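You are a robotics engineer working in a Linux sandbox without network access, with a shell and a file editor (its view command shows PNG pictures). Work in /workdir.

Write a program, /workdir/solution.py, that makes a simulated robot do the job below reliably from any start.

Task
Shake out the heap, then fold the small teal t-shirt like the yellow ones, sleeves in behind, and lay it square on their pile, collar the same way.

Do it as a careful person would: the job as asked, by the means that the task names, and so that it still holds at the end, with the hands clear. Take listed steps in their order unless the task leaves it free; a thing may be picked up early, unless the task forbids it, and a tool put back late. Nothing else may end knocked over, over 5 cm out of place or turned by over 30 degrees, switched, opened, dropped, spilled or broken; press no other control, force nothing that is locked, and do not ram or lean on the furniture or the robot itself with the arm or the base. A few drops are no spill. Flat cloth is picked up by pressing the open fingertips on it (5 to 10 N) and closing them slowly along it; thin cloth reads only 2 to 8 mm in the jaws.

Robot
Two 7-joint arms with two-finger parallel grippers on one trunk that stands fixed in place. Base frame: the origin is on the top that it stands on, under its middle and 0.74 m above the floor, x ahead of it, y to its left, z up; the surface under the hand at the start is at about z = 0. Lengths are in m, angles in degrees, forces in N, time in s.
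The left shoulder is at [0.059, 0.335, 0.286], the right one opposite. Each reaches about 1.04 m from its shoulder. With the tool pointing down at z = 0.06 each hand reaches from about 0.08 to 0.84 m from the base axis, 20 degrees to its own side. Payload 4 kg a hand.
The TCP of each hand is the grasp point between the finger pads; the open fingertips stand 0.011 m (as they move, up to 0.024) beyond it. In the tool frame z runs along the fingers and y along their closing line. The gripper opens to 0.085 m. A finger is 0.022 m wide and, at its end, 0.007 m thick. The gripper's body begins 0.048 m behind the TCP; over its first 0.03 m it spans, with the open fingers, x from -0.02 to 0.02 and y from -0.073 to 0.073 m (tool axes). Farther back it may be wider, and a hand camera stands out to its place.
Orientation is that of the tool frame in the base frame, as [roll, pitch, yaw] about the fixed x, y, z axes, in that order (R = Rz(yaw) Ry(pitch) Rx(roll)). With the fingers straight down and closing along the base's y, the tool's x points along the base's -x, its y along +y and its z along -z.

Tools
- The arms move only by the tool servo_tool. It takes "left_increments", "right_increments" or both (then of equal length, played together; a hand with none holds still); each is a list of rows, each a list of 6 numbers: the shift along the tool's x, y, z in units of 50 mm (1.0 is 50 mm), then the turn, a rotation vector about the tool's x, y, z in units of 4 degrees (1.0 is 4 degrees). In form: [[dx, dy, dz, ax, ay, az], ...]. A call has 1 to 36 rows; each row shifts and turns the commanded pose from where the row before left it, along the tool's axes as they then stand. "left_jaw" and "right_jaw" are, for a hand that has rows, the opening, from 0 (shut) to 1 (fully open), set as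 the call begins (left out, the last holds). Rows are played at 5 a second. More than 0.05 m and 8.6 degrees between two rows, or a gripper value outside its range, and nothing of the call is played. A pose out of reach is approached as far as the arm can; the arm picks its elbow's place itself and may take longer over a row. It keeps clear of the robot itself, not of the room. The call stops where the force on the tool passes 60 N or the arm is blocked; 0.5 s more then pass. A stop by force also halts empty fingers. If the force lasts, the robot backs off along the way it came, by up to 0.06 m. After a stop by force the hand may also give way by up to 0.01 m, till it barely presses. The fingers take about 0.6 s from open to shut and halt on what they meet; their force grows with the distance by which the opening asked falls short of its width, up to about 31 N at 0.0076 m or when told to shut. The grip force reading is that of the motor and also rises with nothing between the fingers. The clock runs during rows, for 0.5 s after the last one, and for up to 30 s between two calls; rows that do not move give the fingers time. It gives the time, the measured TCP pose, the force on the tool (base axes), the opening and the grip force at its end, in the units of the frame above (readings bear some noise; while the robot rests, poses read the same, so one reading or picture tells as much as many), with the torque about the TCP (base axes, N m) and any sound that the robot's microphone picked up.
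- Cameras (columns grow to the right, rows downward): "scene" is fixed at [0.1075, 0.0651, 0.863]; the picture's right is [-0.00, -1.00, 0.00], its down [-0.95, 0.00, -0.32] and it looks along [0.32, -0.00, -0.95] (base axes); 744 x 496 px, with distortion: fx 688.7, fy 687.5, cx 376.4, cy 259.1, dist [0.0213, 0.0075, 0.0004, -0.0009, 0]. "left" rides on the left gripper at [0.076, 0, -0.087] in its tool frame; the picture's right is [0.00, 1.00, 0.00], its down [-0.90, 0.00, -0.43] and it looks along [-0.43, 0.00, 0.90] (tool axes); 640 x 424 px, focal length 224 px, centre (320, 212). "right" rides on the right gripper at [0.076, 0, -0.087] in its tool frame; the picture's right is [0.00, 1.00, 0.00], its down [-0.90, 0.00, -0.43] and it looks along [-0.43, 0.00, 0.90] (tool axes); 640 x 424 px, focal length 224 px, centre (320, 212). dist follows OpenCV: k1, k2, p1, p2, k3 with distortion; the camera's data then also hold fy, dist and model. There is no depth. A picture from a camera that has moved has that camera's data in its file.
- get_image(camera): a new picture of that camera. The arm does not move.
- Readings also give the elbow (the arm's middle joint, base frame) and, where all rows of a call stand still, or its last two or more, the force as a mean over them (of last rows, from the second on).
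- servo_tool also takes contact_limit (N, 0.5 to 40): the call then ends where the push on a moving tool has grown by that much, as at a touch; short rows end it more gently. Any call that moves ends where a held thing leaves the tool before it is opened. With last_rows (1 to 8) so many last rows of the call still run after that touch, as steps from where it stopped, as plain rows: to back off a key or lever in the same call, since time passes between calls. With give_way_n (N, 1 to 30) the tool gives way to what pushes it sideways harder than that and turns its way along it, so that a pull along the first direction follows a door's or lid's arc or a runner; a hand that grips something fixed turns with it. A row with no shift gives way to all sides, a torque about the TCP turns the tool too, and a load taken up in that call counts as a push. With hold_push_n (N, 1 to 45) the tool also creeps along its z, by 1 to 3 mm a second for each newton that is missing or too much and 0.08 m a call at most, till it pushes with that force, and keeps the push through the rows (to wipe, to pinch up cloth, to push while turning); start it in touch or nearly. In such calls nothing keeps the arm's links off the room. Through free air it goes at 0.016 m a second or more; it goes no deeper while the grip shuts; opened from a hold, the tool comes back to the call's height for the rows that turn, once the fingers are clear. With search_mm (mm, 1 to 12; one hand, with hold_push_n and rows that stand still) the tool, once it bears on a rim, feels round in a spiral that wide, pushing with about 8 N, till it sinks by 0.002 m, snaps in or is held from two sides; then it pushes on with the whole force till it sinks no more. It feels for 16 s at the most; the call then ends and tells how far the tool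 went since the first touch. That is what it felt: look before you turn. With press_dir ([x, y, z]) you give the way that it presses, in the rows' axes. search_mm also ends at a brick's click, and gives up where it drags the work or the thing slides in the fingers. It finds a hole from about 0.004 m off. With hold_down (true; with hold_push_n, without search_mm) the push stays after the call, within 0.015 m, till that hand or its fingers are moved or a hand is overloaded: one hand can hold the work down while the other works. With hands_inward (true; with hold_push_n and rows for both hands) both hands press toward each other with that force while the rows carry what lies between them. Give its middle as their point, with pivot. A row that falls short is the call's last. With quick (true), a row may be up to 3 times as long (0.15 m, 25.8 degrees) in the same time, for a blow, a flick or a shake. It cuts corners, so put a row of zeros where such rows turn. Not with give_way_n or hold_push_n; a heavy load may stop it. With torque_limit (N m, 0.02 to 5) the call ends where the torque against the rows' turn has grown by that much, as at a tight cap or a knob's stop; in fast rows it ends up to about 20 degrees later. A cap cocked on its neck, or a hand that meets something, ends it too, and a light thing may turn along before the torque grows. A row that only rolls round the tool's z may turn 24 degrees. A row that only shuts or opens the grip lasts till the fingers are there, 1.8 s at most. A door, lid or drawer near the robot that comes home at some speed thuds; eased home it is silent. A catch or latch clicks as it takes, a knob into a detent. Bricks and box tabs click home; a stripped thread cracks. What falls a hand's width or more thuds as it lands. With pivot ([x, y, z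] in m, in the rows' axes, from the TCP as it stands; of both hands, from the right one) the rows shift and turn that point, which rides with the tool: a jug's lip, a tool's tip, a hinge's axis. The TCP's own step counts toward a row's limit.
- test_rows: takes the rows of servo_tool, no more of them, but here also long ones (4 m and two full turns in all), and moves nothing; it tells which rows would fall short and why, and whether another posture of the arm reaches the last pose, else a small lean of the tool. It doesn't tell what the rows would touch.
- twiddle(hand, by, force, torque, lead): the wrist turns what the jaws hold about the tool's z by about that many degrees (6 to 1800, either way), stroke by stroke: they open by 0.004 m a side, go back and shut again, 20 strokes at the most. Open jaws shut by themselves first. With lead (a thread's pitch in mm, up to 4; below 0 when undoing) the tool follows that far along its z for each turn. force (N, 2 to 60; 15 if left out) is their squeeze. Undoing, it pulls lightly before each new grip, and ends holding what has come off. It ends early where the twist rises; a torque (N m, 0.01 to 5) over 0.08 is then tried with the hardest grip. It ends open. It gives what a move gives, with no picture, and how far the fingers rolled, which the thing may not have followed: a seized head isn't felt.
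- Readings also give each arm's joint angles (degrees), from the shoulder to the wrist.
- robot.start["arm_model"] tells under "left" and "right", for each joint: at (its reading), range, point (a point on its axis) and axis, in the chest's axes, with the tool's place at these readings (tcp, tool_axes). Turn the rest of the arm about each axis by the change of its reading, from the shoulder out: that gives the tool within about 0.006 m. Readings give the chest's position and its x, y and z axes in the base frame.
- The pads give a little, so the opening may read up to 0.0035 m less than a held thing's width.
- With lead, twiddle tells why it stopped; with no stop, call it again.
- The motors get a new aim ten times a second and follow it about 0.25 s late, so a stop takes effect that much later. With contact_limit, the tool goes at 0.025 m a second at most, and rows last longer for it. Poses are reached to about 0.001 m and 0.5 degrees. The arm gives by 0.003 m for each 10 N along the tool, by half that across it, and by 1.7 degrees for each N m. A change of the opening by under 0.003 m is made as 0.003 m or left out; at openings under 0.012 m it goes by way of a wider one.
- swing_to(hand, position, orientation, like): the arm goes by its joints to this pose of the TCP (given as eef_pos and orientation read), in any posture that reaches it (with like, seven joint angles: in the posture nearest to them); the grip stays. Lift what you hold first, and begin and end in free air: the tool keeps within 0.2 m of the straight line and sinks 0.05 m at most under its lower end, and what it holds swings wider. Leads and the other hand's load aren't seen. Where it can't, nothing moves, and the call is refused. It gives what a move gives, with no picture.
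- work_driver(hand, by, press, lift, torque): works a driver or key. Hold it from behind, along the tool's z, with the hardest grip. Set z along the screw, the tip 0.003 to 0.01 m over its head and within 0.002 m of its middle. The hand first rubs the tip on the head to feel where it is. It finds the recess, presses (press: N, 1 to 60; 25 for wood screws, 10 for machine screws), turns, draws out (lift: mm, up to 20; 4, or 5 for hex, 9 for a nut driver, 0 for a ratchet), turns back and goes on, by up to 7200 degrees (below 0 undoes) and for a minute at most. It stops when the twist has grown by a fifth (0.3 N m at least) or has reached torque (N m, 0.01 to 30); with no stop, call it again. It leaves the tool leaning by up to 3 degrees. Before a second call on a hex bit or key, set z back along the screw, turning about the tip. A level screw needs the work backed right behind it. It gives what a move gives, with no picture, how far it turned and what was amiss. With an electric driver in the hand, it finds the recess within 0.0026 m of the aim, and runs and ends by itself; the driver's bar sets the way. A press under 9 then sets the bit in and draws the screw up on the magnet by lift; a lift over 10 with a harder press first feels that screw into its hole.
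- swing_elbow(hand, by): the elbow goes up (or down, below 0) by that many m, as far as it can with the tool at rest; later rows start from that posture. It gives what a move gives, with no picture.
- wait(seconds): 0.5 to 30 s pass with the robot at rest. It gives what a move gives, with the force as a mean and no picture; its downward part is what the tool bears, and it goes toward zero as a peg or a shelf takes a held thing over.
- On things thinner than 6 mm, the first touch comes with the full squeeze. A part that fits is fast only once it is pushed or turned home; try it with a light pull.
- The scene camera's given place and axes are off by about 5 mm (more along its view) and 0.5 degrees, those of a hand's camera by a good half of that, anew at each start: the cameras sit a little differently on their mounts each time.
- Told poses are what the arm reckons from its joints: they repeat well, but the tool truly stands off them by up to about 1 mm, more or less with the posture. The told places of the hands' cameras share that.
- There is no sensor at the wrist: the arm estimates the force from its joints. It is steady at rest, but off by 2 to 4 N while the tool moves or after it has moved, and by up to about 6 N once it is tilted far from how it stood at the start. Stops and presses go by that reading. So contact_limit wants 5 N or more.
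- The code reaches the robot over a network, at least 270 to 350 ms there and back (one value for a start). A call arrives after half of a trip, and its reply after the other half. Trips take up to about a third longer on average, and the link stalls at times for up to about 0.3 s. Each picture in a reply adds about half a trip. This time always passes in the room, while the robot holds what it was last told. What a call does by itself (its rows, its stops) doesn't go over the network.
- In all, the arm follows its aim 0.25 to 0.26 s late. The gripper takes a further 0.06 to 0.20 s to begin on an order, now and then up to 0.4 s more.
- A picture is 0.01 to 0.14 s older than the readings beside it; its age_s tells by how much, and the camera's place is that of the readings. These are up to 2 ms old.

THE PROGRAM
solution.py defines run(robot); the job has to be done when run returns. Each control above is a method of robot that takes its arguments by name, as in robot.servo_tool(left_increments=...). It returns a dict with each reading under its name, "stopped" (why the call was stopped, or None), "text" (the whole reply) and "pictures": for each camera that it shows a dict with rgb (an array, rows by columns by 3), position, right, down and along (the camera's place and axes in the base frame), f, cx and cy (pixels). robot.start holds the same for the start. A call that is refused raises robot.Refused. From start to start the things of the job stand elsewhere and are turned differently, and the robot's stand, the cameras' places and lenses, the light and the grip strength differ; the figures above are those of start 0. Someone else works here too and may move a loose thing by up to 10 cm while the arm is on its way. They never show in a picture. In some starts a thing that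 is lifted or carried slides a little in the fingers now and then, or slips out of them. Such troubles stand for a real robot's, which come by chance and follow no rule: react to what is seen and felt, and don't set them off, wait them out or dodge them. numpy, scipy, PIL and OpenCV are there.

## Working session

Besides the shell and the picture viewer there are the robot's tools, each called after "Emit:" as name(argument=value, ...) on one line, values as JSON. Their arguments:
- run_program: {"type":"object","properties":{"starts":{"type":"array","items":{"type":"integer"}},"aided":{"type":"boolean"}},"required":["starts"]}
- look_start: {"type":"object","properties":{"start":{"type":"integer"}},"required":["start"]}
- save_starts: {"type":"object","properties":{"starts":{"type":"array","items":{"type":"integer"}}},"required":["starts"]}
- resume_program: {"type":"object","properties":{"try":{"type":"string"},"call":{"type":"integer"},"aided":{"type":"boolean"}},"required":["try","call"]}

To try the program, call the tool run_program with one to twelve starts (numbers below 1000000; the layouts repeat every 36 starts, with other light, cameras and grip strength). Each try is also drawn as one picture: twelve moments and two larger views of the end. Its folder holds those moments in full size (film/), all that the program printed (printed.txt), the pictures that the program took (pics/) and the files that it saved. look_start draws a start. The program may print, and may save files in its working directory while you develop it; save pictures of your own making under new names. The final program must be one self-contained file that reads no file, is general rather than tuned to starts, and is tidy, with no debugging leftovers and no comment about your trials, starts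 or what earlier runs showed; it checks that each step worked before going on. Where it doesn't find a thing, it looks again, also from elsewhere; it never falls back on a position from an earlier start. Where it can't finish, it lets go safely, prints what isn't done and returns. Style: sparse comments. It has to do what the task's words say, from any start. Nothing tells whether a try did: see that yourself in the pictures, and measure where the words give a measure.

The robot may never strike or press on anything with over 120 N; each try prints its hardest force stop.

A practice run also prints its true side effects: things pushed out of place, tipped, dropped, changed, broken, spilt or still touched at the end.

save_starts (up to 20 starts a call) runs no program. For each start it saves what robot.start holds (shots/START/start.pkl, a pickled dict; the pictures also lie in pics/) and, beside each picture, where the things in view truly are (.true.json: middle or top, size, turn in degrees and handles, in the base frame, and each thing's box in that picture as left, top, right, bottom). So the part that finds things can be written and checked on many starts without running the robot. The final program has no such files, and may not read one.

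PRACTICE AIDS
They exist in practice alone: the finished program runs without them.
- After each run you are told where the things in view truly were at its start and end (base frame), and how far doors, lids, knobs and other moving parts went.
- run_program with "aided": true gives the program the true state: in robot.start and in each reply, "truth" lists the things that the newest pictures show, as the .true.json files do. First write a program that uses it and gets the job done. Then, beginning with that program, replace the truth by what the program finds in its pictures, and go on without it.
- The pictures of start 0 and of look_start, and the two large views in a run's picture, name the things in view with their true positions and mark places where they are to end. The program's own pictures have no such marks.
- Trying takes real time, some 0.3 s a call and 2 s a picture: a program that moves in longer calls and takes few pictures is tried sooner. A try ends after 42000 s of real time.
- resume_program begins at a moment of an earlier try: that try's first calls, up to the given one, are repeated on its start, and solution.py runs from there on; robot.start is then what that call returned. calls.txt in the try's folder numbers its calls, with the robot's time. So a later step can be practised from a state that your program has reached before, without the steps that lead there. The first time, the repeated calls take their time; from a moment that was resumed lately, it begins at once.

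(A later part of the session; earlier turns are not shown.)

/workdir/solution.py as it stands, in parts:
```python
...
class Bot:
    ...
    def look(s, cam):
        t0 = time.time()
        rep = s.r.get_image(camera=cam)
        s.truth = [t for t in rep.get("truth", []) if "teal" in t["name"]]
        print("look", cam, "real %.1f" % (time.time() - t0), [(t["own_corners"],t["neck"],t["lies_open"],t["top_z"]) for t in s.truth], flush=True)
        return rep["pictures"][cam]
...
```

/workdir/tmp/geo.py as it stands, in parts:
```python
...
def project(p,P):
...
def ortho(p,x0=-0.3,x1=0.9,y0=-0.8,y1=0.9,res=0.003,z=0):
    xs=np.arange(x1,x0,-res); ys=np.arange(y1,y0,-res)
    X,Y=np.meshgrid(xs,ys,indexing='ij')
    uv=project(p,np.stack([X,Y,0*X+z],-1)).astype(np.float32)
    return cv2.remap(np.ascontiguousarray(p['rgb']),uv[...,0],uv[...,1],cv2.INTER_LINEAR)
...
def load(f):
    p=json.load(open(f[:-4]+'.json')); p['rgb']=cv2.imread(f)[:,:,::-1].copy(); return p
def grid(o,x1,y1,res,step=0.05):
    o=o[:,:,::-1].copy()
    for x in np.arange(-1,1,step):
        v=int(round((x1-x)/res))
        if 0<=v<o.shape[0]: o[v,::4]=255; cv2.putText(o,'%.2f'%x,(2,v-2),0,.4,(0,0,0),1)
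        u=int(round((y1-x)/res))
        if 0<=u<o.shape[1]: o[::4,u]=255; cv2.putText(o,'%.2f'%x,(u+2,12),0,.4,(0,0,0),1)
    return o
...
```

```bash
cd /workdir && mkdir -p old && mv src/*.py old/ && cat > src/a_head.py <<'E'
"""Shake out the teal t-shirt, fold it and lay it on the pile of yellow ones.

A hand's pose is [x, y, z, yaw, lean_x, lean_y]: the place of the shut fingertips' lowest edge,
the heading of the tool's x and the way in which the fingers lean out of the vertical (degrees).
"""
from collections import namedtuple
from itertools import combinations, product

import cv2
import numpy as np
from scipy import ndimage
from scipy.optimize import minimize
from scipy.spatial.transform import Rotation

HANDS = ("left", "right")
OTHER = {"left": "right", "right": "left"}
SIDE = {"left": 1, "right": -1}
BASES = {hand: np.array([0.06, 0.33 * SIDE[hand]]) for hand in HANDS}
SHOULDER_Z, UPPER_ARM, FOREARM, WRIST, FINGERTIP = 0.286, 0.421, 0.3144, 0.3095, 0.0248
FULL_OPENING = 0.085
CLEAR_Z = 0.13


class Trouble(Exception):
    """A step did not work; the job goes on from a fresh look."""


class Dropped(Trouble):
    """The cloth has left a hand."""


def wrap(angle):
    return (angle + 180.0) % 360.0 - 180.0


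def heading(v):
    return np.degrees(np.arctan2(v[..., 1], v[..., 0]))


def along(angle):
    return np.stack([np.cos(np.radians(angle)), np.sin(np.radians(angle))], -1)


def length(v):
    return np.linalg.norm(v, axis=-1)


def unit(v):
    return v / (length(v)[..., None] + 1e-12)


def turned(v, angle):
    return np.asarray(v, float) @ np.array([along(angle), along(angle + 90)])


def pose(xy, z, yaw, lean=(0.0, 0.0)):
    return np.array([*xy, z, yaw, *lean], float)


def shifted(poses, xy=(0, 0), z=0.0):
    return {hand: q + pose(xy, z, 0) for hand, q in poses.items()}


E
cat > src/b_kin.py <<'E'
# ---------------------------------------------------------------- what the arms can reach

HAND_BALLS = np.array([[0, 0, -0.005, 0.025], [0, 0.035, -0.07, 0.033], [0, -0.035, -0.07, 0.033],
                       [-0.01, 0, -0.13, 0.055], [0.078, 0, -0.10, 0.03], [0.045, 0, -0.17, 0.05],
                       [0, 0, -0.22, 0.045], [0, 0, -0.31, 0.055]])
RADII = np.r_[HAND_BALLS[:, 3], 0.045, 0.045, 0.05, 0.07, 0.05, 0.05, 0.05]
TRUNK_BALLS = [[0.01, 0, 0.03, 0.06], [0.01, 0, 0.1, 0.06]] + [[-0.02, 0, z, 0.03] for z in np.arange(0.2, 0.9, 0.08)]
BASE_BALLS = {hand: [[*BASES[hand], z, r] for z, r in ((0.03, 0.05), (0.1, 0.05), (0.17, 0.05), (0.27, 0.07))]
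              for hand in HANDS}
FIXED_BALLS = {hand: np.array(TRUNK_BALLS + BASE_BALLS[OTHER[hand]]) for hand in HANDS}


def tool_frames(poses):
    """TCP places and tool axes of fingertip poses."""
    poses = np.atleast_2d(poses)
    (c, s), o = along(poses[:, 3]).T, np.zeros(len(poses))
    tilt = Rotation.from_rotvec(np.stack([poses[:, 5], -poses[:, 4], o], 1), degrees=True).as_matrix()
    axes = tilt @ np.stack([c, s, o, s, -c, o, o, o, o - 1], 1).reshape(-1, 3, 3)
    tcp = poses[:, :3] - axes[:, :, 2] * FINGERTIP
    tcp[:, :2] += axes[:, :2, 0] * 0.0066 * np.clip(axes[:, 2:, 0] / 0.25, -1, 1)
    tcp[:, 2] += 0.011 * np.abs(axes[:, 2, 0])
    return tcp, axes


def unwound(hand, xy, yaw):
    out = heading(xy - BASES[hand])
    return out + wrap(yaw - out)


def gaps(first, first_radii, second, second_radii):
    """Least gap between each set of balls in first and each in second."""
    a, b = first.reshape(-1, 3).astype(np.float32), second.reshape(-1, 3).astype(np.float32)
    d = np.sqrt(np.maximum((a * a).sum(1)[:, None] + (b * b).sum(1) - 2 * a @ b.T, 0))
    d = d.reshape(len(first), -1, len(second), len(second_radii)) - first_radii[:, None, None].astype(np.float32)
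    return (d.min(1) - second_radii).min(2)


def posture(hand, poses):
    """Room left to the arm's limits (m) and balls that cover the arm, with the elbow up."""
    def angle(a, b):
        return np.degrees(np.arccos(np.clip((a * b).sum(1), -1, 1)))

    poses = np.atleast_2d(poses)
    tcp, axes = tool_frames(poses)
    fingers, shoulder = axes[:, :, 2], np.append(BASES[hand], SHOULDER_Z)
    wrist = tcp - fingers * WRIST
    v = wrist - shoulder
    reach, radius, out = length(v), length(v[:, :2]), unit(v * [1, 1, 0])
    cosine = (UPPER_ARM ** 2 + reach ** 2 - FOREARM ** 2) / (2 * UPPER_ARM * reach)
    rise = (np.arctan2(v[:, 2], radius) + np.arccos(np.clip(cosine, -1, 1)))[:, None]
    elbow = shoulder + UPPER_ARM * (out * np.cos(rise) + np.sin(rise) * [0, 0, 1])
    forearm = unit(wrist - elbow)
    hinge = unit(np.cross(forearm, fingers))
    j5, j6 = angle(hinge, out[:, [1, 0, 2]] * [-1, 1, 0]), angle(forearm, fingers)
    j7 = angle(np.cross(fingers, hinge), axes[:, :, 0])
    wound = np.abs(poses[:, 3] - heading(poses[:, :2] - BASES[hand]))
    balls = tcp[:, None] + HAND_BALLS[:, :3] @ axes.transpose(0, 2, 1)
    to_base = (length(balls[:, :, :2] - BASES[hand]) - HAND_BALLS[:, 3]).min(1) - 0.07
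    to_table = (balls[:, 1:, 2] - HAND_BALLS[1:, 3]).min(1) - 0.025
    links = [wrist + (elbow - wrist) * t for t in (0.25, 0.5, 0.75, 1)]
    links += [elbow + (shoulder - elbow) * t for t in (0.25, 0.5, 0.75)]
    balls, fixed = np.concatenate([balls, np.stack(links, 1)], 1), FIXED_BALLS[hand]
    to_trunk = gaps(balls, RADII, fixed[None, :, :3], fixed[:, 3])[:, 0] - 0.01
    room = np.min([0.722 - reach, reach - 0.262, radius - 0.15, to_base, to_table, to_trunk, 0.002 * (112 - j6),
                   0.002 * (j6 - 10), 0.001 * (125 - j5), 0.001 * (150 - j7), 0.001 * (155 - wound)], 0)
    return room, balls


def strain(room):
    return np.maximum(0.03 - room, 0) ** 2 * 1500 + np.maximum(-room, 0) * 300


def path_strain(path):
    (room_l, balls_l), (room_r, balls_r) = (posture(hand, [poses[hand] for poses in path]) for hand in HANDS)
    return strain(room_l) + strain(room_r) + strain(np.diag(gaps(balls_l, RADII, balls_r, RADII)) - 0.005)


def swing(start, goal, steps=8):
    """Poses from start to goal, each hand going round its arm's base."""
    def polar(hand, q):
        out = heading(q[:2] - BASES[hand])
        return np.array([out, length(q[:2] - BASES[hand]), q[2], q[3] - out, *turned(q[4:], -out)])

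    def between(hand, t):
        p = polar(hand, start[hand]) * (1 - t) + polar(hand, goal[hand]) * t
        return pose(BASES[hand] + along(p[0]) * p[1], p[2], p[3] + p[0], turned(p[4:], p[0]))

    return [{hand: between(hand, k / steps) for hand in HANDS} for k in range(1, steps + 1)]


def aside(hand):
    return pose(BASES[hand] + 0.38 * along(25 * SIDE[hand]), 0.36, 25 * SIDE[hand])


def view_pose(hand, target, height, turn=0.0):
    """Cost and pose that show the target in the part of the picture which the fingers leave free."""
    out = heading(target - BASES[hand])
    options, costs = [], []
    for slant, lower in product(range(-24, 45, 4), (0, 0.05, 0.1, 0.15)):
        q = pose((0, 0), 0, out + turn, along(out) * slant + along(out + turn) * 8.5)
        (tcp,), (axes,) = tool_frames(q)
        camera = np.append(target - along(out) * (height - lower) * np.tan(np.radians(slant)), height - lower)
        q[:3] = camera - tcp - axes @ [0.076, 0, -0.087]
        options.append(q)
        costs.append((slant / 30) ** 2 + lower * 10)
    costs = costs + strain(posture(hand, options)[0])
    return costs.min(), options[costs.argmin()]


E
cat > src/c_arms.py <<'E'
# ---------------------------------------------------------------- moving

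class Arms:
    def __init__(self, robot):
        self.robot = robot
        self.read(robot.start)

    def read(self, reply):
        self.reply, self.at = reply, {}
        for hand in HANDS:
            axes = Rotation.from_euler("xyz", reply[hand + "_orientation"], degrees=True).as_matrix()
            lean = unit(axes[:2, 2]) * np.degrees(np.arccos(np.clip(-axes[2, 2], -1, 1)))
            yaw = heading(Rotation.from_rotvec([-lean[1], lean[0], 0], degrees=True).apply(axes[:, 0]))
            q = pose((0, 0), 0, yaw, lean)
            q[:3] = reply[hand + "_eef_pos"] - tool_frames(q)[0][0]
            by_joint = heading(q[:2] - BASES[hand]) - SIDE[hand] * reply[hand + "_joint angles"][6]
            q[3] = by_joint + wrap(yaw - by_joint)
            self.at[hand] = q

    def width(self, hand):
        return self.reply[hand + "_width"]

    def force(self, hand):
        return np.array(self.reply[hand + "_contact_force"])

    def picture(self, camera):
        return self.robot.get_image(camera=camera)["pictures"][camera]

    def play(self, path, jaw=None, **options):
        """Run a path of poses, one for each row."""
        for first in range(0, len(path), 36):
            part, call = path[first:first + 36], dict(options)
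            for hand in part[0]:
                tcp, axes = tool_frames([self.at[hand]] + [poses[hand] for poses in part])
                back = axes[:-1].transpose(0, 2, 1)
                shifts = (back @ np.diff(tcp, axis=0)[:, :, None])[:, :, 0]
                turns = Rotation.from_matrix(back @ axes[1:]).as_rotvec(degrees=True)
                call[hand + "_increments"] = np.c_[shifts / 0.05, turns / 4].tolist()
                if length(shifts).max() > 0.0495 or length(turns).max() > 8.5:
                    call["quick"] = True
                if jaw is not None:
                    call[hand + "_jaw"] = jaw / FULL_OPENING
            try:
                self.read(self.robot.servo_tool(**call))
            except self.robot.Refused as refusal:
                raise Trouble(f"a move was refused: {refusal}")
            stopped = self.reply["stopped"]
            if stopped:
                raise (Dropped if "left the tool" in stopped else Trouble)(stopped)
            if any(length(q[:3] - self.at[hand][:3]) > 0.025 for hand, q in part[-1].items()):
                raise Trouble("a hand fell short of its aim")

    def move(self, *stops, step=0.04, turn=8.0, jaw=None):
        """Go straight from stop to stop."""
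        path, last = [], self.at
        for stop in stops:
            change = {hand: stop[hand] - last[hand] for hand in stop}
            rows = int(np.ceil(max(max(length(d[:3]) / step, length(d[3:]) * 1.1 / turn, 1) for d in change.values())))
            path += [{hand: last[hand] + change[hand] * k / rows for hand in stop} for k in range(1, rows + 1)]
            last = stop
        self.play(path, jaw)

    def stay(self, rows, jaw=None, hands=HANDS, **options):
        self.play([{hand: self.at[hand] for hand in hands}] * rows, jaw, **options)

    def rise(self):
        if min(q[2] for q in self.at.values()) < CLEAR_Z - 0.01:
            self.move({hand: pose(q[:2], max(q[2], CLEAR_Z), q[3], q[4:]) for hand, q in self.at.items()})

    def travel(self, goal, jaw=None):
        """Take the empty hands through free air, by a way that keeps the arms apart."""
        self.rise()
        start, goal, rest = self.at, {**self.at, **goal}, {hand: aside(hand) for hand in HANDS}
        routes = [[goal], [rest, goal]]
        for hand in HANDS:
            other = OTHER[hand]
            routes += [[{**start, hand: goal[hand]}, goal], [{**goal, other: rest[other]}, goal],
                       [{**start, other: rest[other]}, goal],
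                       [{**start, other: rest[other]}, {**goal, other: rest[other]}, goal],
                       [{**start, hand: rest[hand]}, rest, {**goal, other: rest[other]}, goal]]
        paths = [sum((swing(a, b) for a, b in zip([start] + route, route)), []) for route in routes]
        path = min(paths, key=lambda p: path_strain(p).max() + 0.03 * len(p))
        try:
            self.move(*path, step=0.1, turn=20, jaw=jaw)
        except Trouble:
            if self.reply["stopped"]:
                raise
            self.swing_by_joints(rest)
            self.swing_by_joints(goal)

    def swing_by_joints(self, goal):
        for hand in HANDS + HANDS[:1]:
            if np.abs(goal[hand] - self.at[hand])[:3].max() > 0.005 or abs(goal[hand][3] - self.at[hand][3]) > 3:
                (tcp,), (axes,) = tool_frames(goal[hand])
                out = heading(tcp[:2] - BASES[hand])
                like = [-out, 20, 0, 90, 0, 70, SIDE[hand] * (out - goal[hand][3])]
                try:
                    self.read(self.robot.swing_to(
                        hand=hand, position=tcp.tolist(), like=[float(a) for a in like],
                        orientation=Rotation.from_matrix(axes).as_euler("xyz", degrees=True).tolist()))
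                except self.robot.Refused:
                    continue
        if any(length(goal[hand][:3] - self.at[hand][:3]) > 0.02 for hand in HANDS):
            raise Trouble("the arms found no way to their next place")


E
cat > src/dev.py <<'E'
# ---- dev
import os, re, builtins, time, pickle, json
_LOG = open("log.txt", "w")
def log(*a):
    builtins.print(*[np.round(x,3).tolist() if isinstance(x,(np.ndarray,np.floating,float)) else x for x in a], file=_LOG, flush=True)
def print(*a, **k):
    log("PRINT",*a)
def variant():
    return int(re.search(r"start(\d+)", os.getcwd()).group(1)) // 36
_play, _picture = Arms.play, Arms.picture
def _play2(s, path, jaw=None, **o):
    t0=time.time()
    try: _play(s,path,jaw,**o)
    finally:
        r=s.reply
        log("  servo",len(path),"jaw" if jaw is not None else "",jaw if jaw is not None else "","t",r["time_s"],"real %.0f"%(time.time()-t0),r["stopped"] or "",*[f'{h[0]}:{np.round(s.at[h][:3],3).tolist()}{np.round(s.at[h][3:]).astype(int).tolist()} F{r[h+"_contact_force"]} w{r[h+"_width"]} g{r[h+"_grip_force"]}'.replace(", ",",") for h in HANDS],*[l for l in r["text"].split("\n") if not l.startswith(("left_","right_","chest","time_s")) and "joints allow" not in l and "truth" not in l[:10]])
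def _picture2(s,camera):
    rep=s.robot.get_image(camera=camera)
    s.truth=rep.get("truth",[])
    fs=sorted(f for f in os.listdir("pics") if f.endswith(".png")) if os.path.isdir("pics") else []
    log("  look",camera,fs[-1:] ,[(t["own_corners"],t["neck"],t["lies_open"],t["top_z"]) for t in s.truth if "teal" in t["name"]])
    with open("looks.jsonl","a") as f: f.write(json.dumps(dict(camera=camera,file=fs[-1:],t=s.reply["time_s"],truth=s.truth,at={h:s.at[h].tolist() for h in HANDS},joints={h:s.reply[h+"_joint angles"] for h in HANDS}))+"\n")
    return rep["pictures"][camera]
Arms.play, Arms.picture = _play2, _picture2
E
cat > src/x_survey.py <<'E'
def run(robot):
    a=Arms(robot)
    tr=robot.start["truth"]
    heap=np.array([t for t in tr if "teal" in t["name"]][0]["centre"][:2]); pile=np.array([t for t in tr if "yellow" in t["name"]][0]["centre"][:2])
    a.travel({h:view_pose(h,np.array([0.47,0.25*SIDE[h]]),0.62)[1] for h in HANDS},jaw=0.085)
    a.picture("left");a.picture("right")
    a.travel({h:aside(h) for h in HANDS})
    a.picture("scene")
    for t,H in ((pile,0.42),(heap,0.42)):
        (c,q),h=min(((view_pose(h,t,H),h) for h in HANDS),key=lambda x:x[0][0]+length(t-BASES[x[1]])*.1)
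        a.travel({h:q,OTHER[h]:aside(OTHER[h])})
        a.picture(h)
E
cat src/a_head.py src/b_kin.py src/c_arms.py src/dev.py src/x_survey.py > solution.py
cd tmp; python - <<'E'
exec(open('../solution.py').read())
for t in ([.47,.25],[.18,.16],[.66,.3],[.4,-.1]):
  for H in (.42,.62): print(t,H,view_pose("left",np.array(t),H))
print(posture("left",aside("left"))[0])
E
```

```text
(no output)
```

Emit:
run_program(starts=[36,37,38,39,40,41,42,43,44,45,46,47], aided=true)

```text
start 36: the program ran to its end; ended at 16 s after 9 calls; force stops 0; side effects: none; picture: runs/014_start36/film.png
truly, at the start (base frame, m): small teal t-shirt middle [0.406, -0.019, 0.031], its own corners (two of the hem, then the upper outer ends) [[0.439, -0.012, 0.008], [0.415, -0.002, 0.001], [0.36, 0.074, 0.001], [0.42, -0.122, 0.002]], the middle of its top edge [0.361, -0.03, 0.002], 21% lying open; folded yellow t-shirt middle [0.413, 0.267, 0.031], turned 88.0 degrees; folded yellow t-shirt middle [0.415, 0.277, 0.01], turned 86.0 degrees
truly, at the end (base frame, m): small teal t-shirt middle [0.406, -0.019, 0.031], its own corners (two of the hem, then the upper outer ends) [[0.439, -0.012, 0.008], [0.415, -0.002, 0.001], [0.36, 0.074, 0.001], [0.42, -0.122, 0.002]], the middle of its top edge [0.361, -0.03, 0.002], 21% lying open; folded yellow t-shirt middle [0.413, 0.267, 0.031], turned 88.0 degrees; folded yellow t-shirt middle [0.415, 0.277, 0.01], turned 86.0 degrees

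start 37: the program ran to its end; ended at 15 s after 9 calls; force stops 0; side effects: none; picture: runs/014_start37/film.png
truly, at the start (base frame, m): small teal t-shirt middle [0.287, 0.146, 0.031], its own corners (two of the hem, then the upper outer ends) [[0.254, 0.139, 0.008], [0.279, 0.129, 0.001], [0.335, 0.054, 0.001], [0.271, 0.249, 0.002]], the middle of its top edge [0.332, 0.158, 0.002], 21% lying open; folded yellow t-shirt middle [0.227, -0.124, 0.031], turned -88.0 degrees; folded yellow t-shirt middle [0.226, -0.132, 0.01], turned -91.0 degrees
truly, at the end (base frame, m): small teal t-shirt middle [0.287, 0.146, 0.031], its own corners (two of the hem, then the upper outer ends) [[0.254, 0.139, 0.008], [0.279, 0.129, 0.001], [0.335, 0.054, 0.001], [0.271, 0.249, 0.002]], the middle of its top edge [0.332, 0.158, 0.002], 21% lying open; folded yellow t-shirt middle [0.227, -0.124, 0.031], turned -88.0 degrees; folded yellow t-shirt middle [0.226, -0.132, 0.01], turned -91.0 degrees

start 38: the program ran to its end; ended at 17 s after 9 calls; force stops 0; side effects: none; picture: runs/014_start38/film.png
truly, at the start (base frame, m): small teal t-shirt middle [0.331, -0.052, 0.031], its own corners (two of the hem, then the upper outer ends) [[0.363, -0.063, 0.008], [0.347, -0.042, 0.001], [0.341, 0.051, 0.001], [0.289, -0.147, 0.002]], the middle of its top edge [0.287, -0.038, 0.002], 22% lying open; folded yellow t-shirt middle [0.499, 0.159, 0.031], turned 43.0 degrees; folded yellow t-shirt middle [0.508, 0.166, 0.01], turned 40.0 degrees
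truly, at the end (base frame, m): small teal t-shirt middle [0.331, -0.052, 0.031], its own corners (two of the hem, then the upper outer ends) [[0.363, -0.063, 0.008], [0.347, -0.042, 0.001], [0.341, 0.051, 0.001], [0.289, -0.147, 0.002]], the middle of its top edge [0.287, -0.038, 0.002], 22% lying open; folded yellow t-shirt middle [0.499, 0.159, 0.031], turned 43.0 degrees

start 39: the program ran to its end; ended at 16 s after 9 calls; force stops 0; side effects: none; picture: runs/014_start39/film.png
truly, at the start (base frame, m): small teal t-shirt middle [0.305, -0.041, 0.031], its own corners (two of the hem, then the upper outer ends) [[0.335, -0.055, 0.008], [0.322, -0.032, 0.001], [0.323, 0.062, 0.001], [0.254, -0.131, 0.002]], the middle of its top edge [0.261, -0.023, 0.002], 21% lying open; folded yellow t-shirt middle [0.526, 0.163, 0.031], turned 35.0 degrees; folded yellow t-shirt middle [0.537, 0.17, 0.01], turned 33.0 degrees
truly, at the end (base frame, m): small teal t-shirt middle [0.305, -0.041, 0.031], its own corners (two of the hem, then the upper outer ends) [[0.335, -0.055, 0.008], [0.322, -0.032, 0.001], [0.323, 0.062, 0.001], [0.254, -0.131, 0.002]], the middle of its top edge [0.261, -0.023, 0.002], 21% lying open

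start 40: the program ran to its end; ended at 16 s after 9 calls; force stops 0; side effects: none; picture: runs/014_start40/film.png
truly, at the start (base frame, m): small teal t-shirt middle [0.284, 0.223, 0.031], its own corners (two of the hem, then the upper outer ends) [[0.314, 0.239, 0.008], [0.287, 0.242, 0.001], [0.214, 0.301, 0.001], [0.324, 0.128, 0.002]], the middle of its top edge [0.243, 0.201, 0.002], 21% lying open; folded yellow t-shirt middle [0.269, 0.518, 0.031], turned 103.0 degrees; folded yellow t-shirt middle [0.267, 0.52, 0.01], turned 101.0 degrees
truly, at the end (base frame, m): small teal t-shirt middle [0.284, 0.223, 0.031], its own corners (two of the hem, then the upper outer ends) [[0.314, 0.239, 0.008], [0.287, 0.242, 0.001], [0.214, 0.301, 0.001], [0.324, 0.128, 0.002]], the middle of its top edge [0.243, 0.201, 0.002], 21% lying open; folded yellow t-shirt middle [0.269, 0.518, 0.031], turned 103.0 degrees; folded yellow t-shirt middle [0.267, 0.52, 0.01], turned 101.0 degrees

start 41: the program ran to its end; ended at 15 s after 9 calls; force stops 0; side effects: none; picture: runs/014_start41/film.png
truly, at the start (base frame, m): small teal t-shirt middle [0.281, 0.01, 0.031], its own corners (two of the hem, then the upper outer ends) [[0.308, -0.009, 0.008], [0.299, 0.016, 0.001], [0.317, 0.107, 0.001], [0.215, -0.07, 0.002]], the middle of its top edge [0.241, 0.036, 0.002], 22% lying open; folded yellow t-shirt middle [0.493, 0.198, 0.031], turned 68.0 degrees; folded yellow t-shirt middle [0.497, 0.205, 0.01], turned 65.0 degrees
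truly, at the end (base frame, m): small teal t-shirt middle [0.281, 0.01, 0.031], its own corners (two of the hem, then the upper outer ends) [[0.308, -0.009, 0.008], [0.299, 0.016, 0.001], [0.317, 0.107, 0.001], [0.215, -0.07, 0.002]], the middle of its top edge [0.241, 0.036, 0.002], 22% lying open; folded yellow t-shirt middle [0.493, 0.198, 0.031], turned 68.0 degrees; folded yellow t-shirt middle [0.497, 0.205, 0.01], turned 65.0 degrees

start 42: the program ran to its end; ended at 16 s after 9 calls; force stops 0; side effects: none; picture: runs/014_start42/film.png
truly, at the start (base frame, m): small teal t-shirt middle [0.297, 0.178, 0.031], its own corners (two of the hem, then the upper outer ends) [[0.33, 0.188, 0.008], [0.304, 0.195, 0.001], [0.243, 0.266, 0.001], [0.32, 0.077, 0.002]], the middle of its top edge [0.253, 0.162, 0.002], 22% lying open; folded yellow t-shirt middle [0.309, 0.481, 0.031], turned 89.0 degrees; folded yellow t-shirt middle [0.311, 0.491, 0.01], turned 86.0 degrees
truly, at the end (base frame, m): small teal t-shirt middle [0.297, 0.178, 0.031], its own corners (two of the hem, then the upper outer ends) [[0.33, 0.188, 0.008], [0.304, 0.195, 0.001], [0.243, 0.266, 0.001], [0.32, 0.077, 0.002]], the middle of its top edge [0.253, 0.162, 0.002], 22% lying open; folded yellow t-shirt middle [0.309, 0.481, 0.031], turned 89.0 degrees; folded yellow t-shirt middle [0.311, 0.491, 0.01], turned 86.0 degrees

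start 43: the program ran to its end; ended at 15 s after 9 calls; force stops 0; side effects: none; picture: runs/014_start43/film.png
truly, at the start (base frame, m): small teal t-shirt middle [0.265, -0.16, 0.031], its own corners (two of the hem, then the upper outer ends) [[0.298, -0.156, 0.008], [0.274, -0.144, 0.001], [0.226, -0.064, 0.001], [0.27, -0.264, 0.002]], the middle of its top edge [0.218, -0.168, 0.002], 22% lying open; folded yellow t-shirt middle [0.311, 0.108, 0.031], turned 102.0 degrees; folded yellow t-shirt middle [0.309, 0.11, 0.01], turned 100.0 degrees
truly, at the end (base frame, m): small teal t-shirt middle [0.265, -0.16, 0.031], its own corners (two of the hem, then the upper outer ends) [[0.298, -0.156, 0.008], [0.274, -0.144, 0.001], [0.226, -0.064, 0.001], [0.27, -0.264, 0.002]], the middle of its top edge [0.218, -0.168, 0.002], 22% lying open; folded yellow t-shirt middle [0.311, 0.108, 0.031], turned 102.0 degrees; folded yellow t-shirt middle [0.309, 0.11, 0.01], turned 100.0 degrees

start 44: the program ran to its end; ended at 15 s after 9 calls; force stops 0; side effects: none; picture: runs/014_start44/film.png
truly, at the start (base frame, m): small teal t-shirt middle [0.35, -0.172, 0.031], its own corners (two of the hem, then the upper outer ends) [[0.377, -0.152, 0.008], [0.351, -0.152, 0.001], [0.27, -0.105, 0.001], [0.404, -0.26, 0.002]], the middle of its top edge [0.313, -0.2, 0.002], 21% lying open; folded yellow t-shirt middle [0.357, 0.133, 0.031], turned 74.0 degrees; folded yellow t-shirt middle [0.362, 0.141, 0.01], turned 71.0 degrees
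truly, at the end (base frame, m): small teal t-shirt middle [0.35, -0.172, 0.031], its own corners (two of the hem, then the upper outer ends) [[0.377, -0.152, 0.008], [0.351, -0.152, 0.001], [0.27, -0.105, 0.001], [0.404, -0.26, 0.002]], the middle of its top edge [0.313, -0.2, 0.002], 21% lying open; folded yellow t-shirt middle [0.357, 0.133, 0.031], turned 74.0 degrees

start 45: the program ran to its end; ended at 17 s after 9 calls; force stops 0; side effects: none; picture: runs/014_start45/film.png
truly, at the start (base frame, m): small teal t-shirt middle [0.327, 0.023, 0.031], its own corners (two of the hem, then the upper outer ends) [[0.361, 0.023, 0.008], [0.339, 0.038, 0.001], [0.304, 0.125, 0.001], [0.316, -0.079, 0.002]], the middle of its top edge [0.28, 0.023, 0.002], 21% lying open; folded yellow t-shirt middle [0.497, 0.219, 0.031], turned 52.0 degrees; folded yellow t-shirt middle [0.499, 0.223, 0.01], turned 49.0 degrees
truly, at the end (base frame, m): small teal t-shirt middle [0.327, 0.023, 0.031], its own corners (two of the hem, then the upper outer ends) [[0.361, 0.023, 0.008], [0.339, 0.038, 0.001], [0.304, 0.125, 0.001], [0.316, -0.079, 0.002]], the middle of its top edge [0.28, 0.023, 0.002], 21% lying open; folded yellow t-shirt middle [0.497, 0.219, 0.031], turned 52.0 degrees; folded yellow t-shirt middle [0.499, 0.223, 0.01], turned 49.0 degrees

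start 46: the program ran to its end; ended at 15 s after 9 calls; force stops 0; side effects: none; picture: runs/014_start46/film.png
truly, at the start (base frame, m): small teal t-shirt middle [0.341, -0.074, 0.031], its own corners (two of the hem, then the upper outer ends) [[0.374, -0.07, 0.008], [0.35, -0.058, 0.001], [0.301, 0.022, 0.001], [0.347, -0.178, 0.002]], the middle of its top edge [0.294, -0.082, 0.002], 22% lying open; folded yellow t-shirt middle [0.371, 0.209, 0.031], turned 101.0 degrees; folded yellow t-shirt middle [0.369, 0.211, 0.01], turned 99.0 degrees
truly, at the end (base frame, m): small teal t-shirt middle [0.341, -0.074, 0.031], its own corners (two of the hem, then the upper outer ends) [[0.374, -0.07, 0.008], [0.35, -0.058, 0.001], [0.301, 0.022, 0.001], [0.347, -0.178, 0.002]], the middle of its top edge [0.294, -0.082, 0.002], 22% lying open; folded yellow t-shirt middle [0.371, 0.209, 0.031], turned 101.0 degrees

start 47: the program ran to its end; ended at 16 s after 9 calls; force stops 0; side effects: none; picture: runs/014_start47/film.png
truly, at the start (base frame, m): small teal t-shirt middle [0.238, -0.154, 0.031], its own corners (two of the hem, then the upper outer ends) [[0.271, -0.144, 0.008], [0.245, -0.136, 0.001], [0.184, -0.066, 0.001], [0.261, -0.255, 0.002]], the middle of its top edge [0.194, -0.169, 0.002], 21% lying open; folded yellow t-shirt middle [0.295, 0.129, 0.031], turned 102.0 degrees; folded yellow t-shirt middle [0.293, 0.131, 0.01], turned 99.0 degrees
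truly, at the end (base frame, m): small teal t-shirt middle [0.238, -0.154, 0.031], its own corners (two of the hem, then the upper outer ends) [[0.271, -0.144, 0.008], [0.245, -0.136, 0.001], [0.184, -0.066, 0.001], [0.261, -0.255, 0.002]], the middle of its top edge [0.194, -0.169, 0.002], 21% lying open; folded yellow t-shirt middle [0.295, 0.129, 0.031], turned 102.0 degrees
```

```bash
cd /workdir && cut -c1-250 runs/014_start40/log.txt; ls runs/014_start40/pics; head -c 300 runs/014_start40/looks.jsonl; grep -h -o "g[0-9.]* [a-zA-Z(].\{20,\}" runs/014*/log.txt | grep -v "^g[0-9.]* r:" | head
cat > tmp/o.py <<'E'
import sys,glob; sys.path.insert(0,'tmp')
from geo import *
rows=[]
for s in sys.argv[2:]:
    fs=sorted(glob.glob(f'runs/{sys.argv[1]}_start{s}/pics/*.png'))[3:6]
    rows.append(np.hstack([ortho(load(f),-0.05,.95,-.75,.85,.005)[:,:,::-1] for f in fs]))
n=len(rows)//2
cv2.imwrite('tmp/a.jpg',np.hstack([np.vstack(rows[:n]),np.vstack(rows[n:])]))
E
python tmp/o.py 014 $(seq 36 47)
```

```text
  servo 16 jaw 0.085 t 3.9 real 2  l:[0.373,0.268,0.492][-11,13,-2] F[0.3,1.2,0.7] w0.0852 g0.0 r:[0.373,-0.27,0.493][11,12,2] F[-0.1,0.0,-1.7] w0.0852 g0.1
  look left ['002_left.png'] [([[0.314, 0.239, 0.008], [0.287, 0.242, 0.001], [0.214, 0.301, 0.001], [0.324, 0.128, 0.002]], [0.243, 0.201, 0.002], 0.21, 0.101)]
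  look right ['003_right.png'] [([[0.314, 0.239, 0.008], [0.287, 0.242, 0.001], [0.214, 0.301, 0.001], [0.324, 0.128, 0.002]], [0.243, 0.201, 0.002], 0.21, 0.101)]
  servo 8   t 8.2 real 2  l:[0.402,0.491,0.358][25,0,0] F[0.3,1.8,-0.7] w0.0852 g0.1 r:[0.405,-0.489,0.36][-25,0,0] F[0.5,1.5,-2.1] w0.0852 g0.2
  look scene ['006_scene.png'] [([[0.314, 0.239, 0.008], [0.287, 0.242, 0.001], [0.214, 0.301, 0.001], [0.324, 0.128, 0.002]], [0.243, 0.201, 0.002], 0.21, 0.101)]
  servo 8   t 11.9 real 2  l:[0.24,0.492,0.302][42,3,3] F[2.1,0.9,0.4] w0.0852 g0.0 r:[0.404,-0.491,0.36][-25,0,0] F[0.9,0.5,-1.9] w0.0852 g0.1
  look left ['008_left.png'] [([[0.314, 0.239, 0.008], [0.287, 0.242, 0.001], [0.214, 0.301, 0.001], [0.324, 0.128, 0.002]], [0.243, 0.201, 0.002], 0.21, 0.101)]
  servo 8   t 15.0 real 2  l:[0.247,0.24,0.303][-26,4,-2] F[-0.1,1.3,0.6] w0.0852 g0.2 r:[0.405,-0.492,0.361][-25,-1,0] F[0.7,0.1,-2.9] w0.0852 g0.1
  look left ['011_left.png'] [([[0.314, 0.239, 0.008], [0.287, 0.242, 0.001], [0.214, 0.301, 0.001], [0.324, 0.128, 0.002]], [0.243, 0.201, 0.002], 0.21, 0.101)]
000_left.json
000_left.png
000_right.json
000_right.png
000_scene.json
000_scene.png
002_left.json
002_left.png
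003_right.json
003_right.png
006_scene.json
006_scene.png
008_left.json
008_left.png
011_left.json
011_left.png
{"camera": "left", "file": ["002_left.png"], "t": 3.9, "truth": [{"name": "small teal t-shirt", "centre": [0.284, 0.223, 0.031], "corners": [[0.206, 0.152, 0.005], [0.392, 0.161, 0.019], [0.369, 0.257, 0.074], [0.199, 0.318, 0.002]], "top_z": 0.101, "own_corners": [[0.314, 0.239, 0.008], [0.287, 0.2
```

View /workdir/tmp/a.jpg

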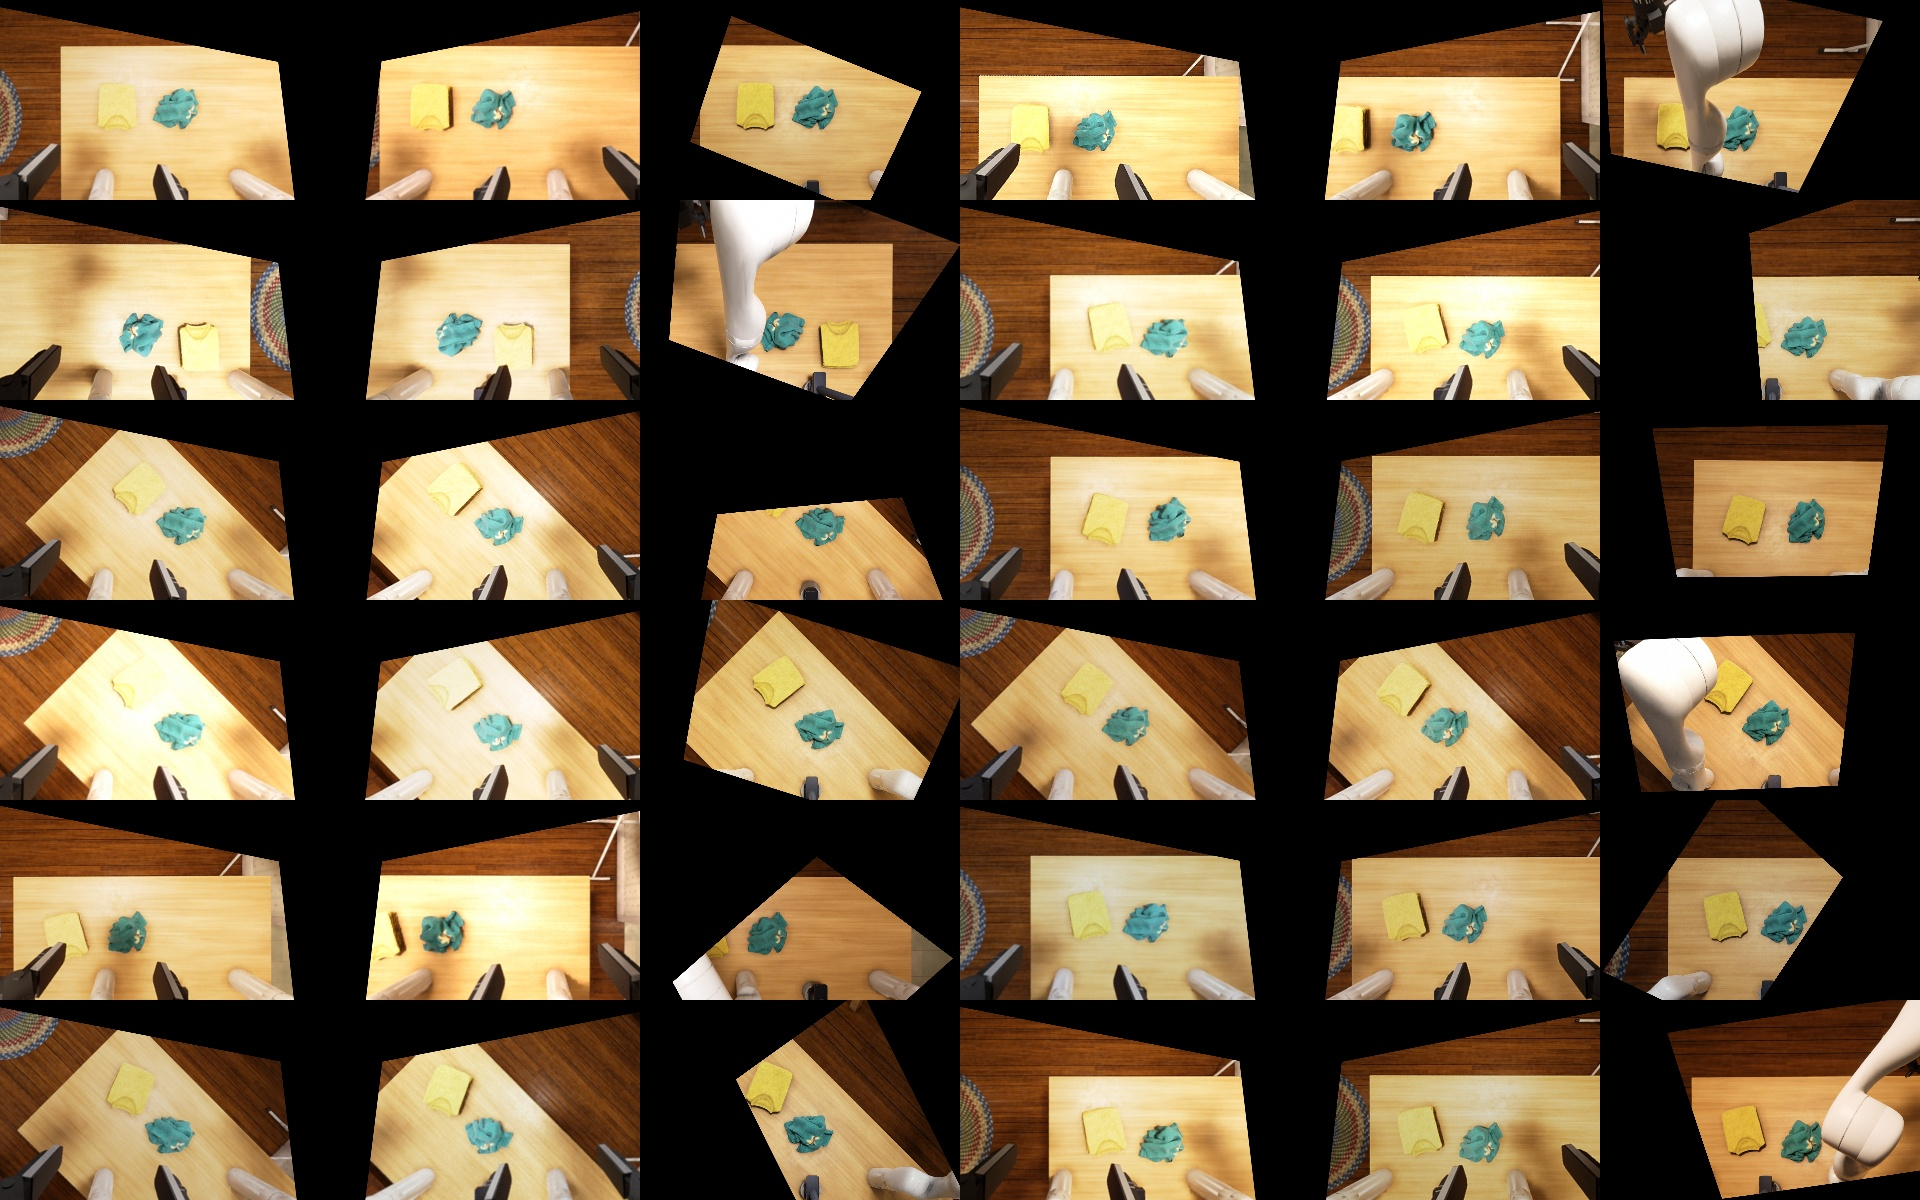

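```bash
cd /workdir && cat > tmp/p.py <<'E'
import sys,glob; sys.path.insert(0,'tmp')
from geo import *
T=[]
for s in range(36,48):
    fs=sorted(glob.glob(f'runs/014_start{s}/pics/*.png'))
    t=json.load(open(f'shots/{s%36}/pics/000_left.true.json'))['things']+json.load(open(f'shots/{s%36}/pics/000_scene.true.json'))['things']
    c=[x for x in t if 'yellow' in x['name']][0]['centre']
    o=ortho(load(fs[6]),c[0]-.2,c[0]+.1999,c[1]-.2,c[1]+.1999,.002,.04)
    f=cv2.GaussianBlur(o.astype(np.float32),(0,0),1)
    R,G,B=f.transpose(2,0,1)
    hue=np.degrees(np.arctan2(1.732*(G-B),2*R-G-B))
    X=f.reshape(-1,3); ring=np.ones((200,200),bool); ring[25:-25,25:-25]=0
    bg=f[ring]; fg=f[75:125,75:125].reshape(-1,3)
    w=np.linalg.solve(np.cov(bg.T)+np.cov(fg.T)+np.eye(3)*.5,fg.mean(0)-bg.mean(0)); l=(f-bg.mean(0))@w/((fg.mean(0)-bg.mean(0))@w)
    print(s,fg.mean(0).round(),bg.mean(0).round(),np.median(hue[ring]).round(),hue[75:125,75:125].mean().round())
    g=lambda a: np.repeat(np.clip(a,0,255).astype(np.uint8)[...,None],3,2)
    T.append(np.hstack([o[:,:,::-1],g((hue-np.median(hue))*8+80),g(l*140+60)]))
cv2.imwrite('tmp/a.jpg',np.vstack([np.hstack(T[i:i+3]) for i in range(0,12,3)]))
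E
python tmp/p.py
```

```text
36 [245. 226. 137.] [209. 181. 128.] 41.0 50.0
37 [253. 243. 178.] [202. 183. 147.] 41.0 53.0
38 [235. 221. 140.] [184. 170. 126.] 42.0 52.0
39 [254. 254. 202.] [215. 210. 169.] 59.0 60.0
40 [250. 228. 129.] [210. 180. 125.] 41.0 50.0
41 [234. 215. 115.] [183. 163. 117.] 41.0 51.0
42 [253. 248. 136.] [217. 196. 135.] 46.0 58.0
43 [244. 237. 166.] [198. 184. 140.] 46.0 55.0
44 [251. 234. 134.] [213. 184. 126.] 42.0 52.0
45 [234. 213. 112.] [184. 162. 111.] 41.0 51.0
46 [200. 196. 115.] [165. 151. 111.] 46.0 58.0
47 [249. 232. 136.] [199. 173. 116.] 43.0 52.0
```

View /workdir/tmp/a.jpg

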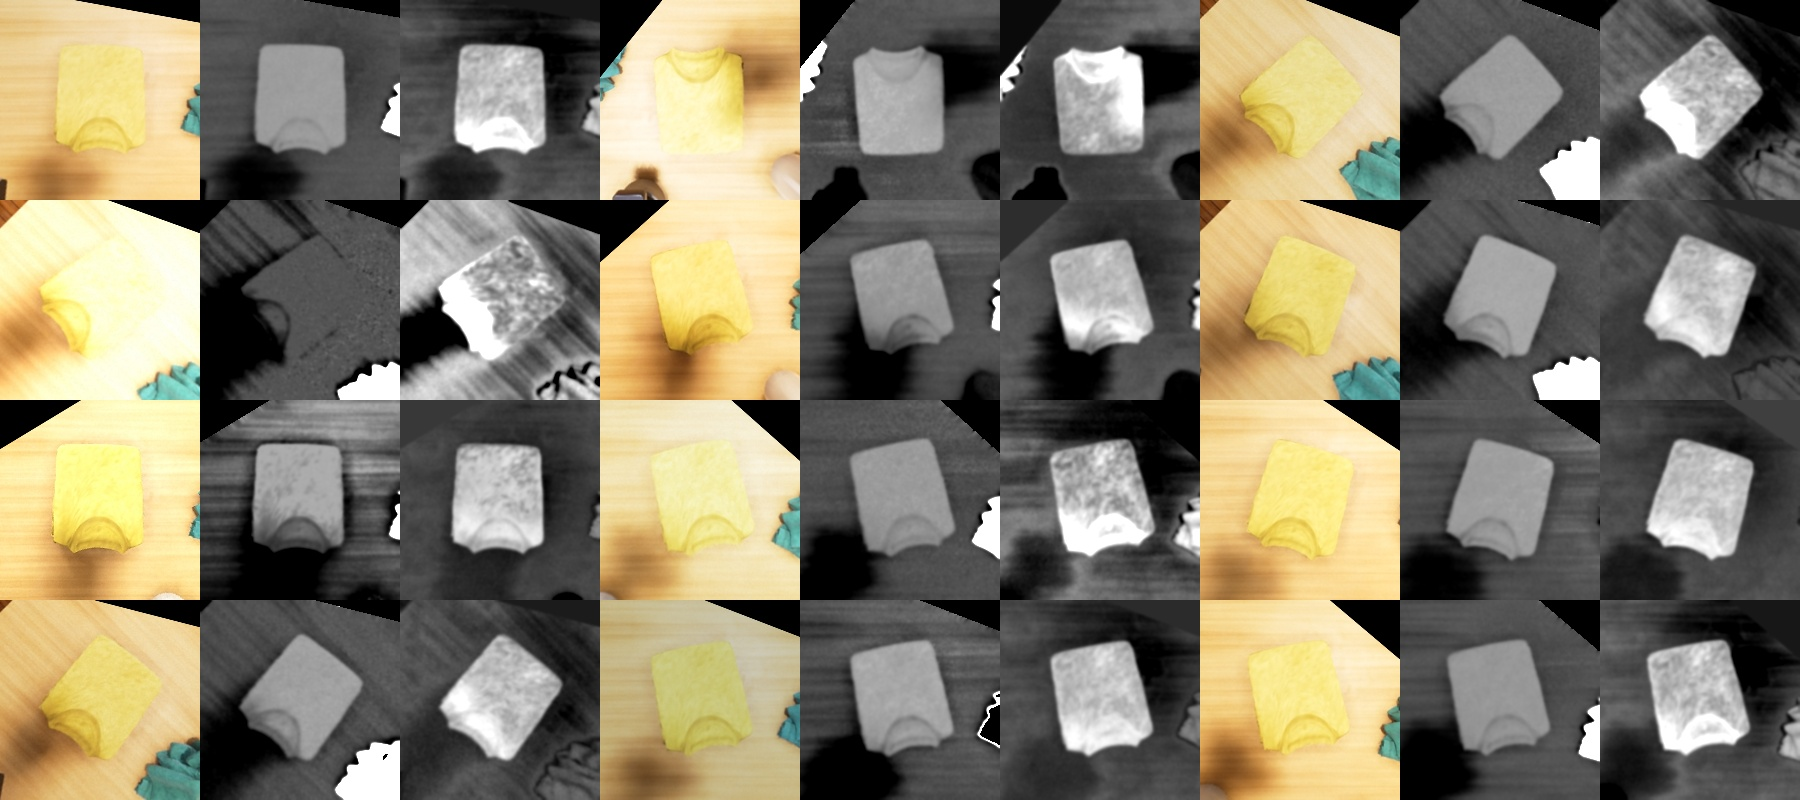

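```bash
cd /workdir && cat > tmp/p.py <<'E'
import sys,glob; sys.path.insert(0,'tmp')
from geo import *
def local(p,c,a,z,r=.2,res=.001*2/3):
    s=np.arange(r,-r+1e-6,-res); U,V=np.meshgrid(s,s,indexing='ij'); a=np.radians(a)
    uv=project(p,np.stack([c[0]+U*np.cos(a)-V*np.sin(a),c[1]+U*np.sin(a)+V*np.cos(a),0*U+z],-1)).astype(np.float32)
    return cv2.remap(p['rgb'],uv[...,0],uv[...,1],cv2.INTER_CUBIC).astype(np.float32)
A=[];H=[]
for s in range(36,48):
    fs=sorted(glob.glob(f'runs/014_start{s}/pics/*.png'))
    t=json.loads(open(f'runs/014_start{s}/looks.jsonl').readline())['truth']
    y=[x for x in t if 'yellow' in x['name']][0]; h=t[0]
    A.append(local(load(fs[6]),y['centre'],y['yaw']+90,.038))
    oc=np.array(h['own_corners']); d=oc[2]-oc[3]
    H.append(local(load(fs[7]),h['centre'],np.degrees(np.arctan2(d[1],d[0]))-107.0,.005))
o=np.mean(A,0); o=np.clip((o-[200,170,90])*[4,3,2.2],0,255)
print(sorted(glob.glob('runs/009_start0/pics/*scene.png'))[-1])
f=local(load(sorted(glob.glob('runs/009_start0/pics/*scene.png'))[-1]),(.45,-.13),0,.003,.3,.001)
cv2.imwrite('tmp/a.jpg',np.hstack([grid(o.astype(np.uint8),.2,.2,.002/3),grid(np.clip(H[4],0,255).astype(np.uint8),.606,.181,.002/3),grid(f.astype(np.uint8),.3,.3,.001)]))
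E
python tmp/p.py
```

```text
Traceback (most recent call last):
  File "/workdir/tmp/p.py", line 11, in <module>
    y=[x for x in t if 'yellow' in x['name']][0]; h=t[0]
      ~~~~~~~~~~~~~~~~~~~~~~~~~~~~~~~~~~~~~~~^^^
IndexError: list index out of range
```

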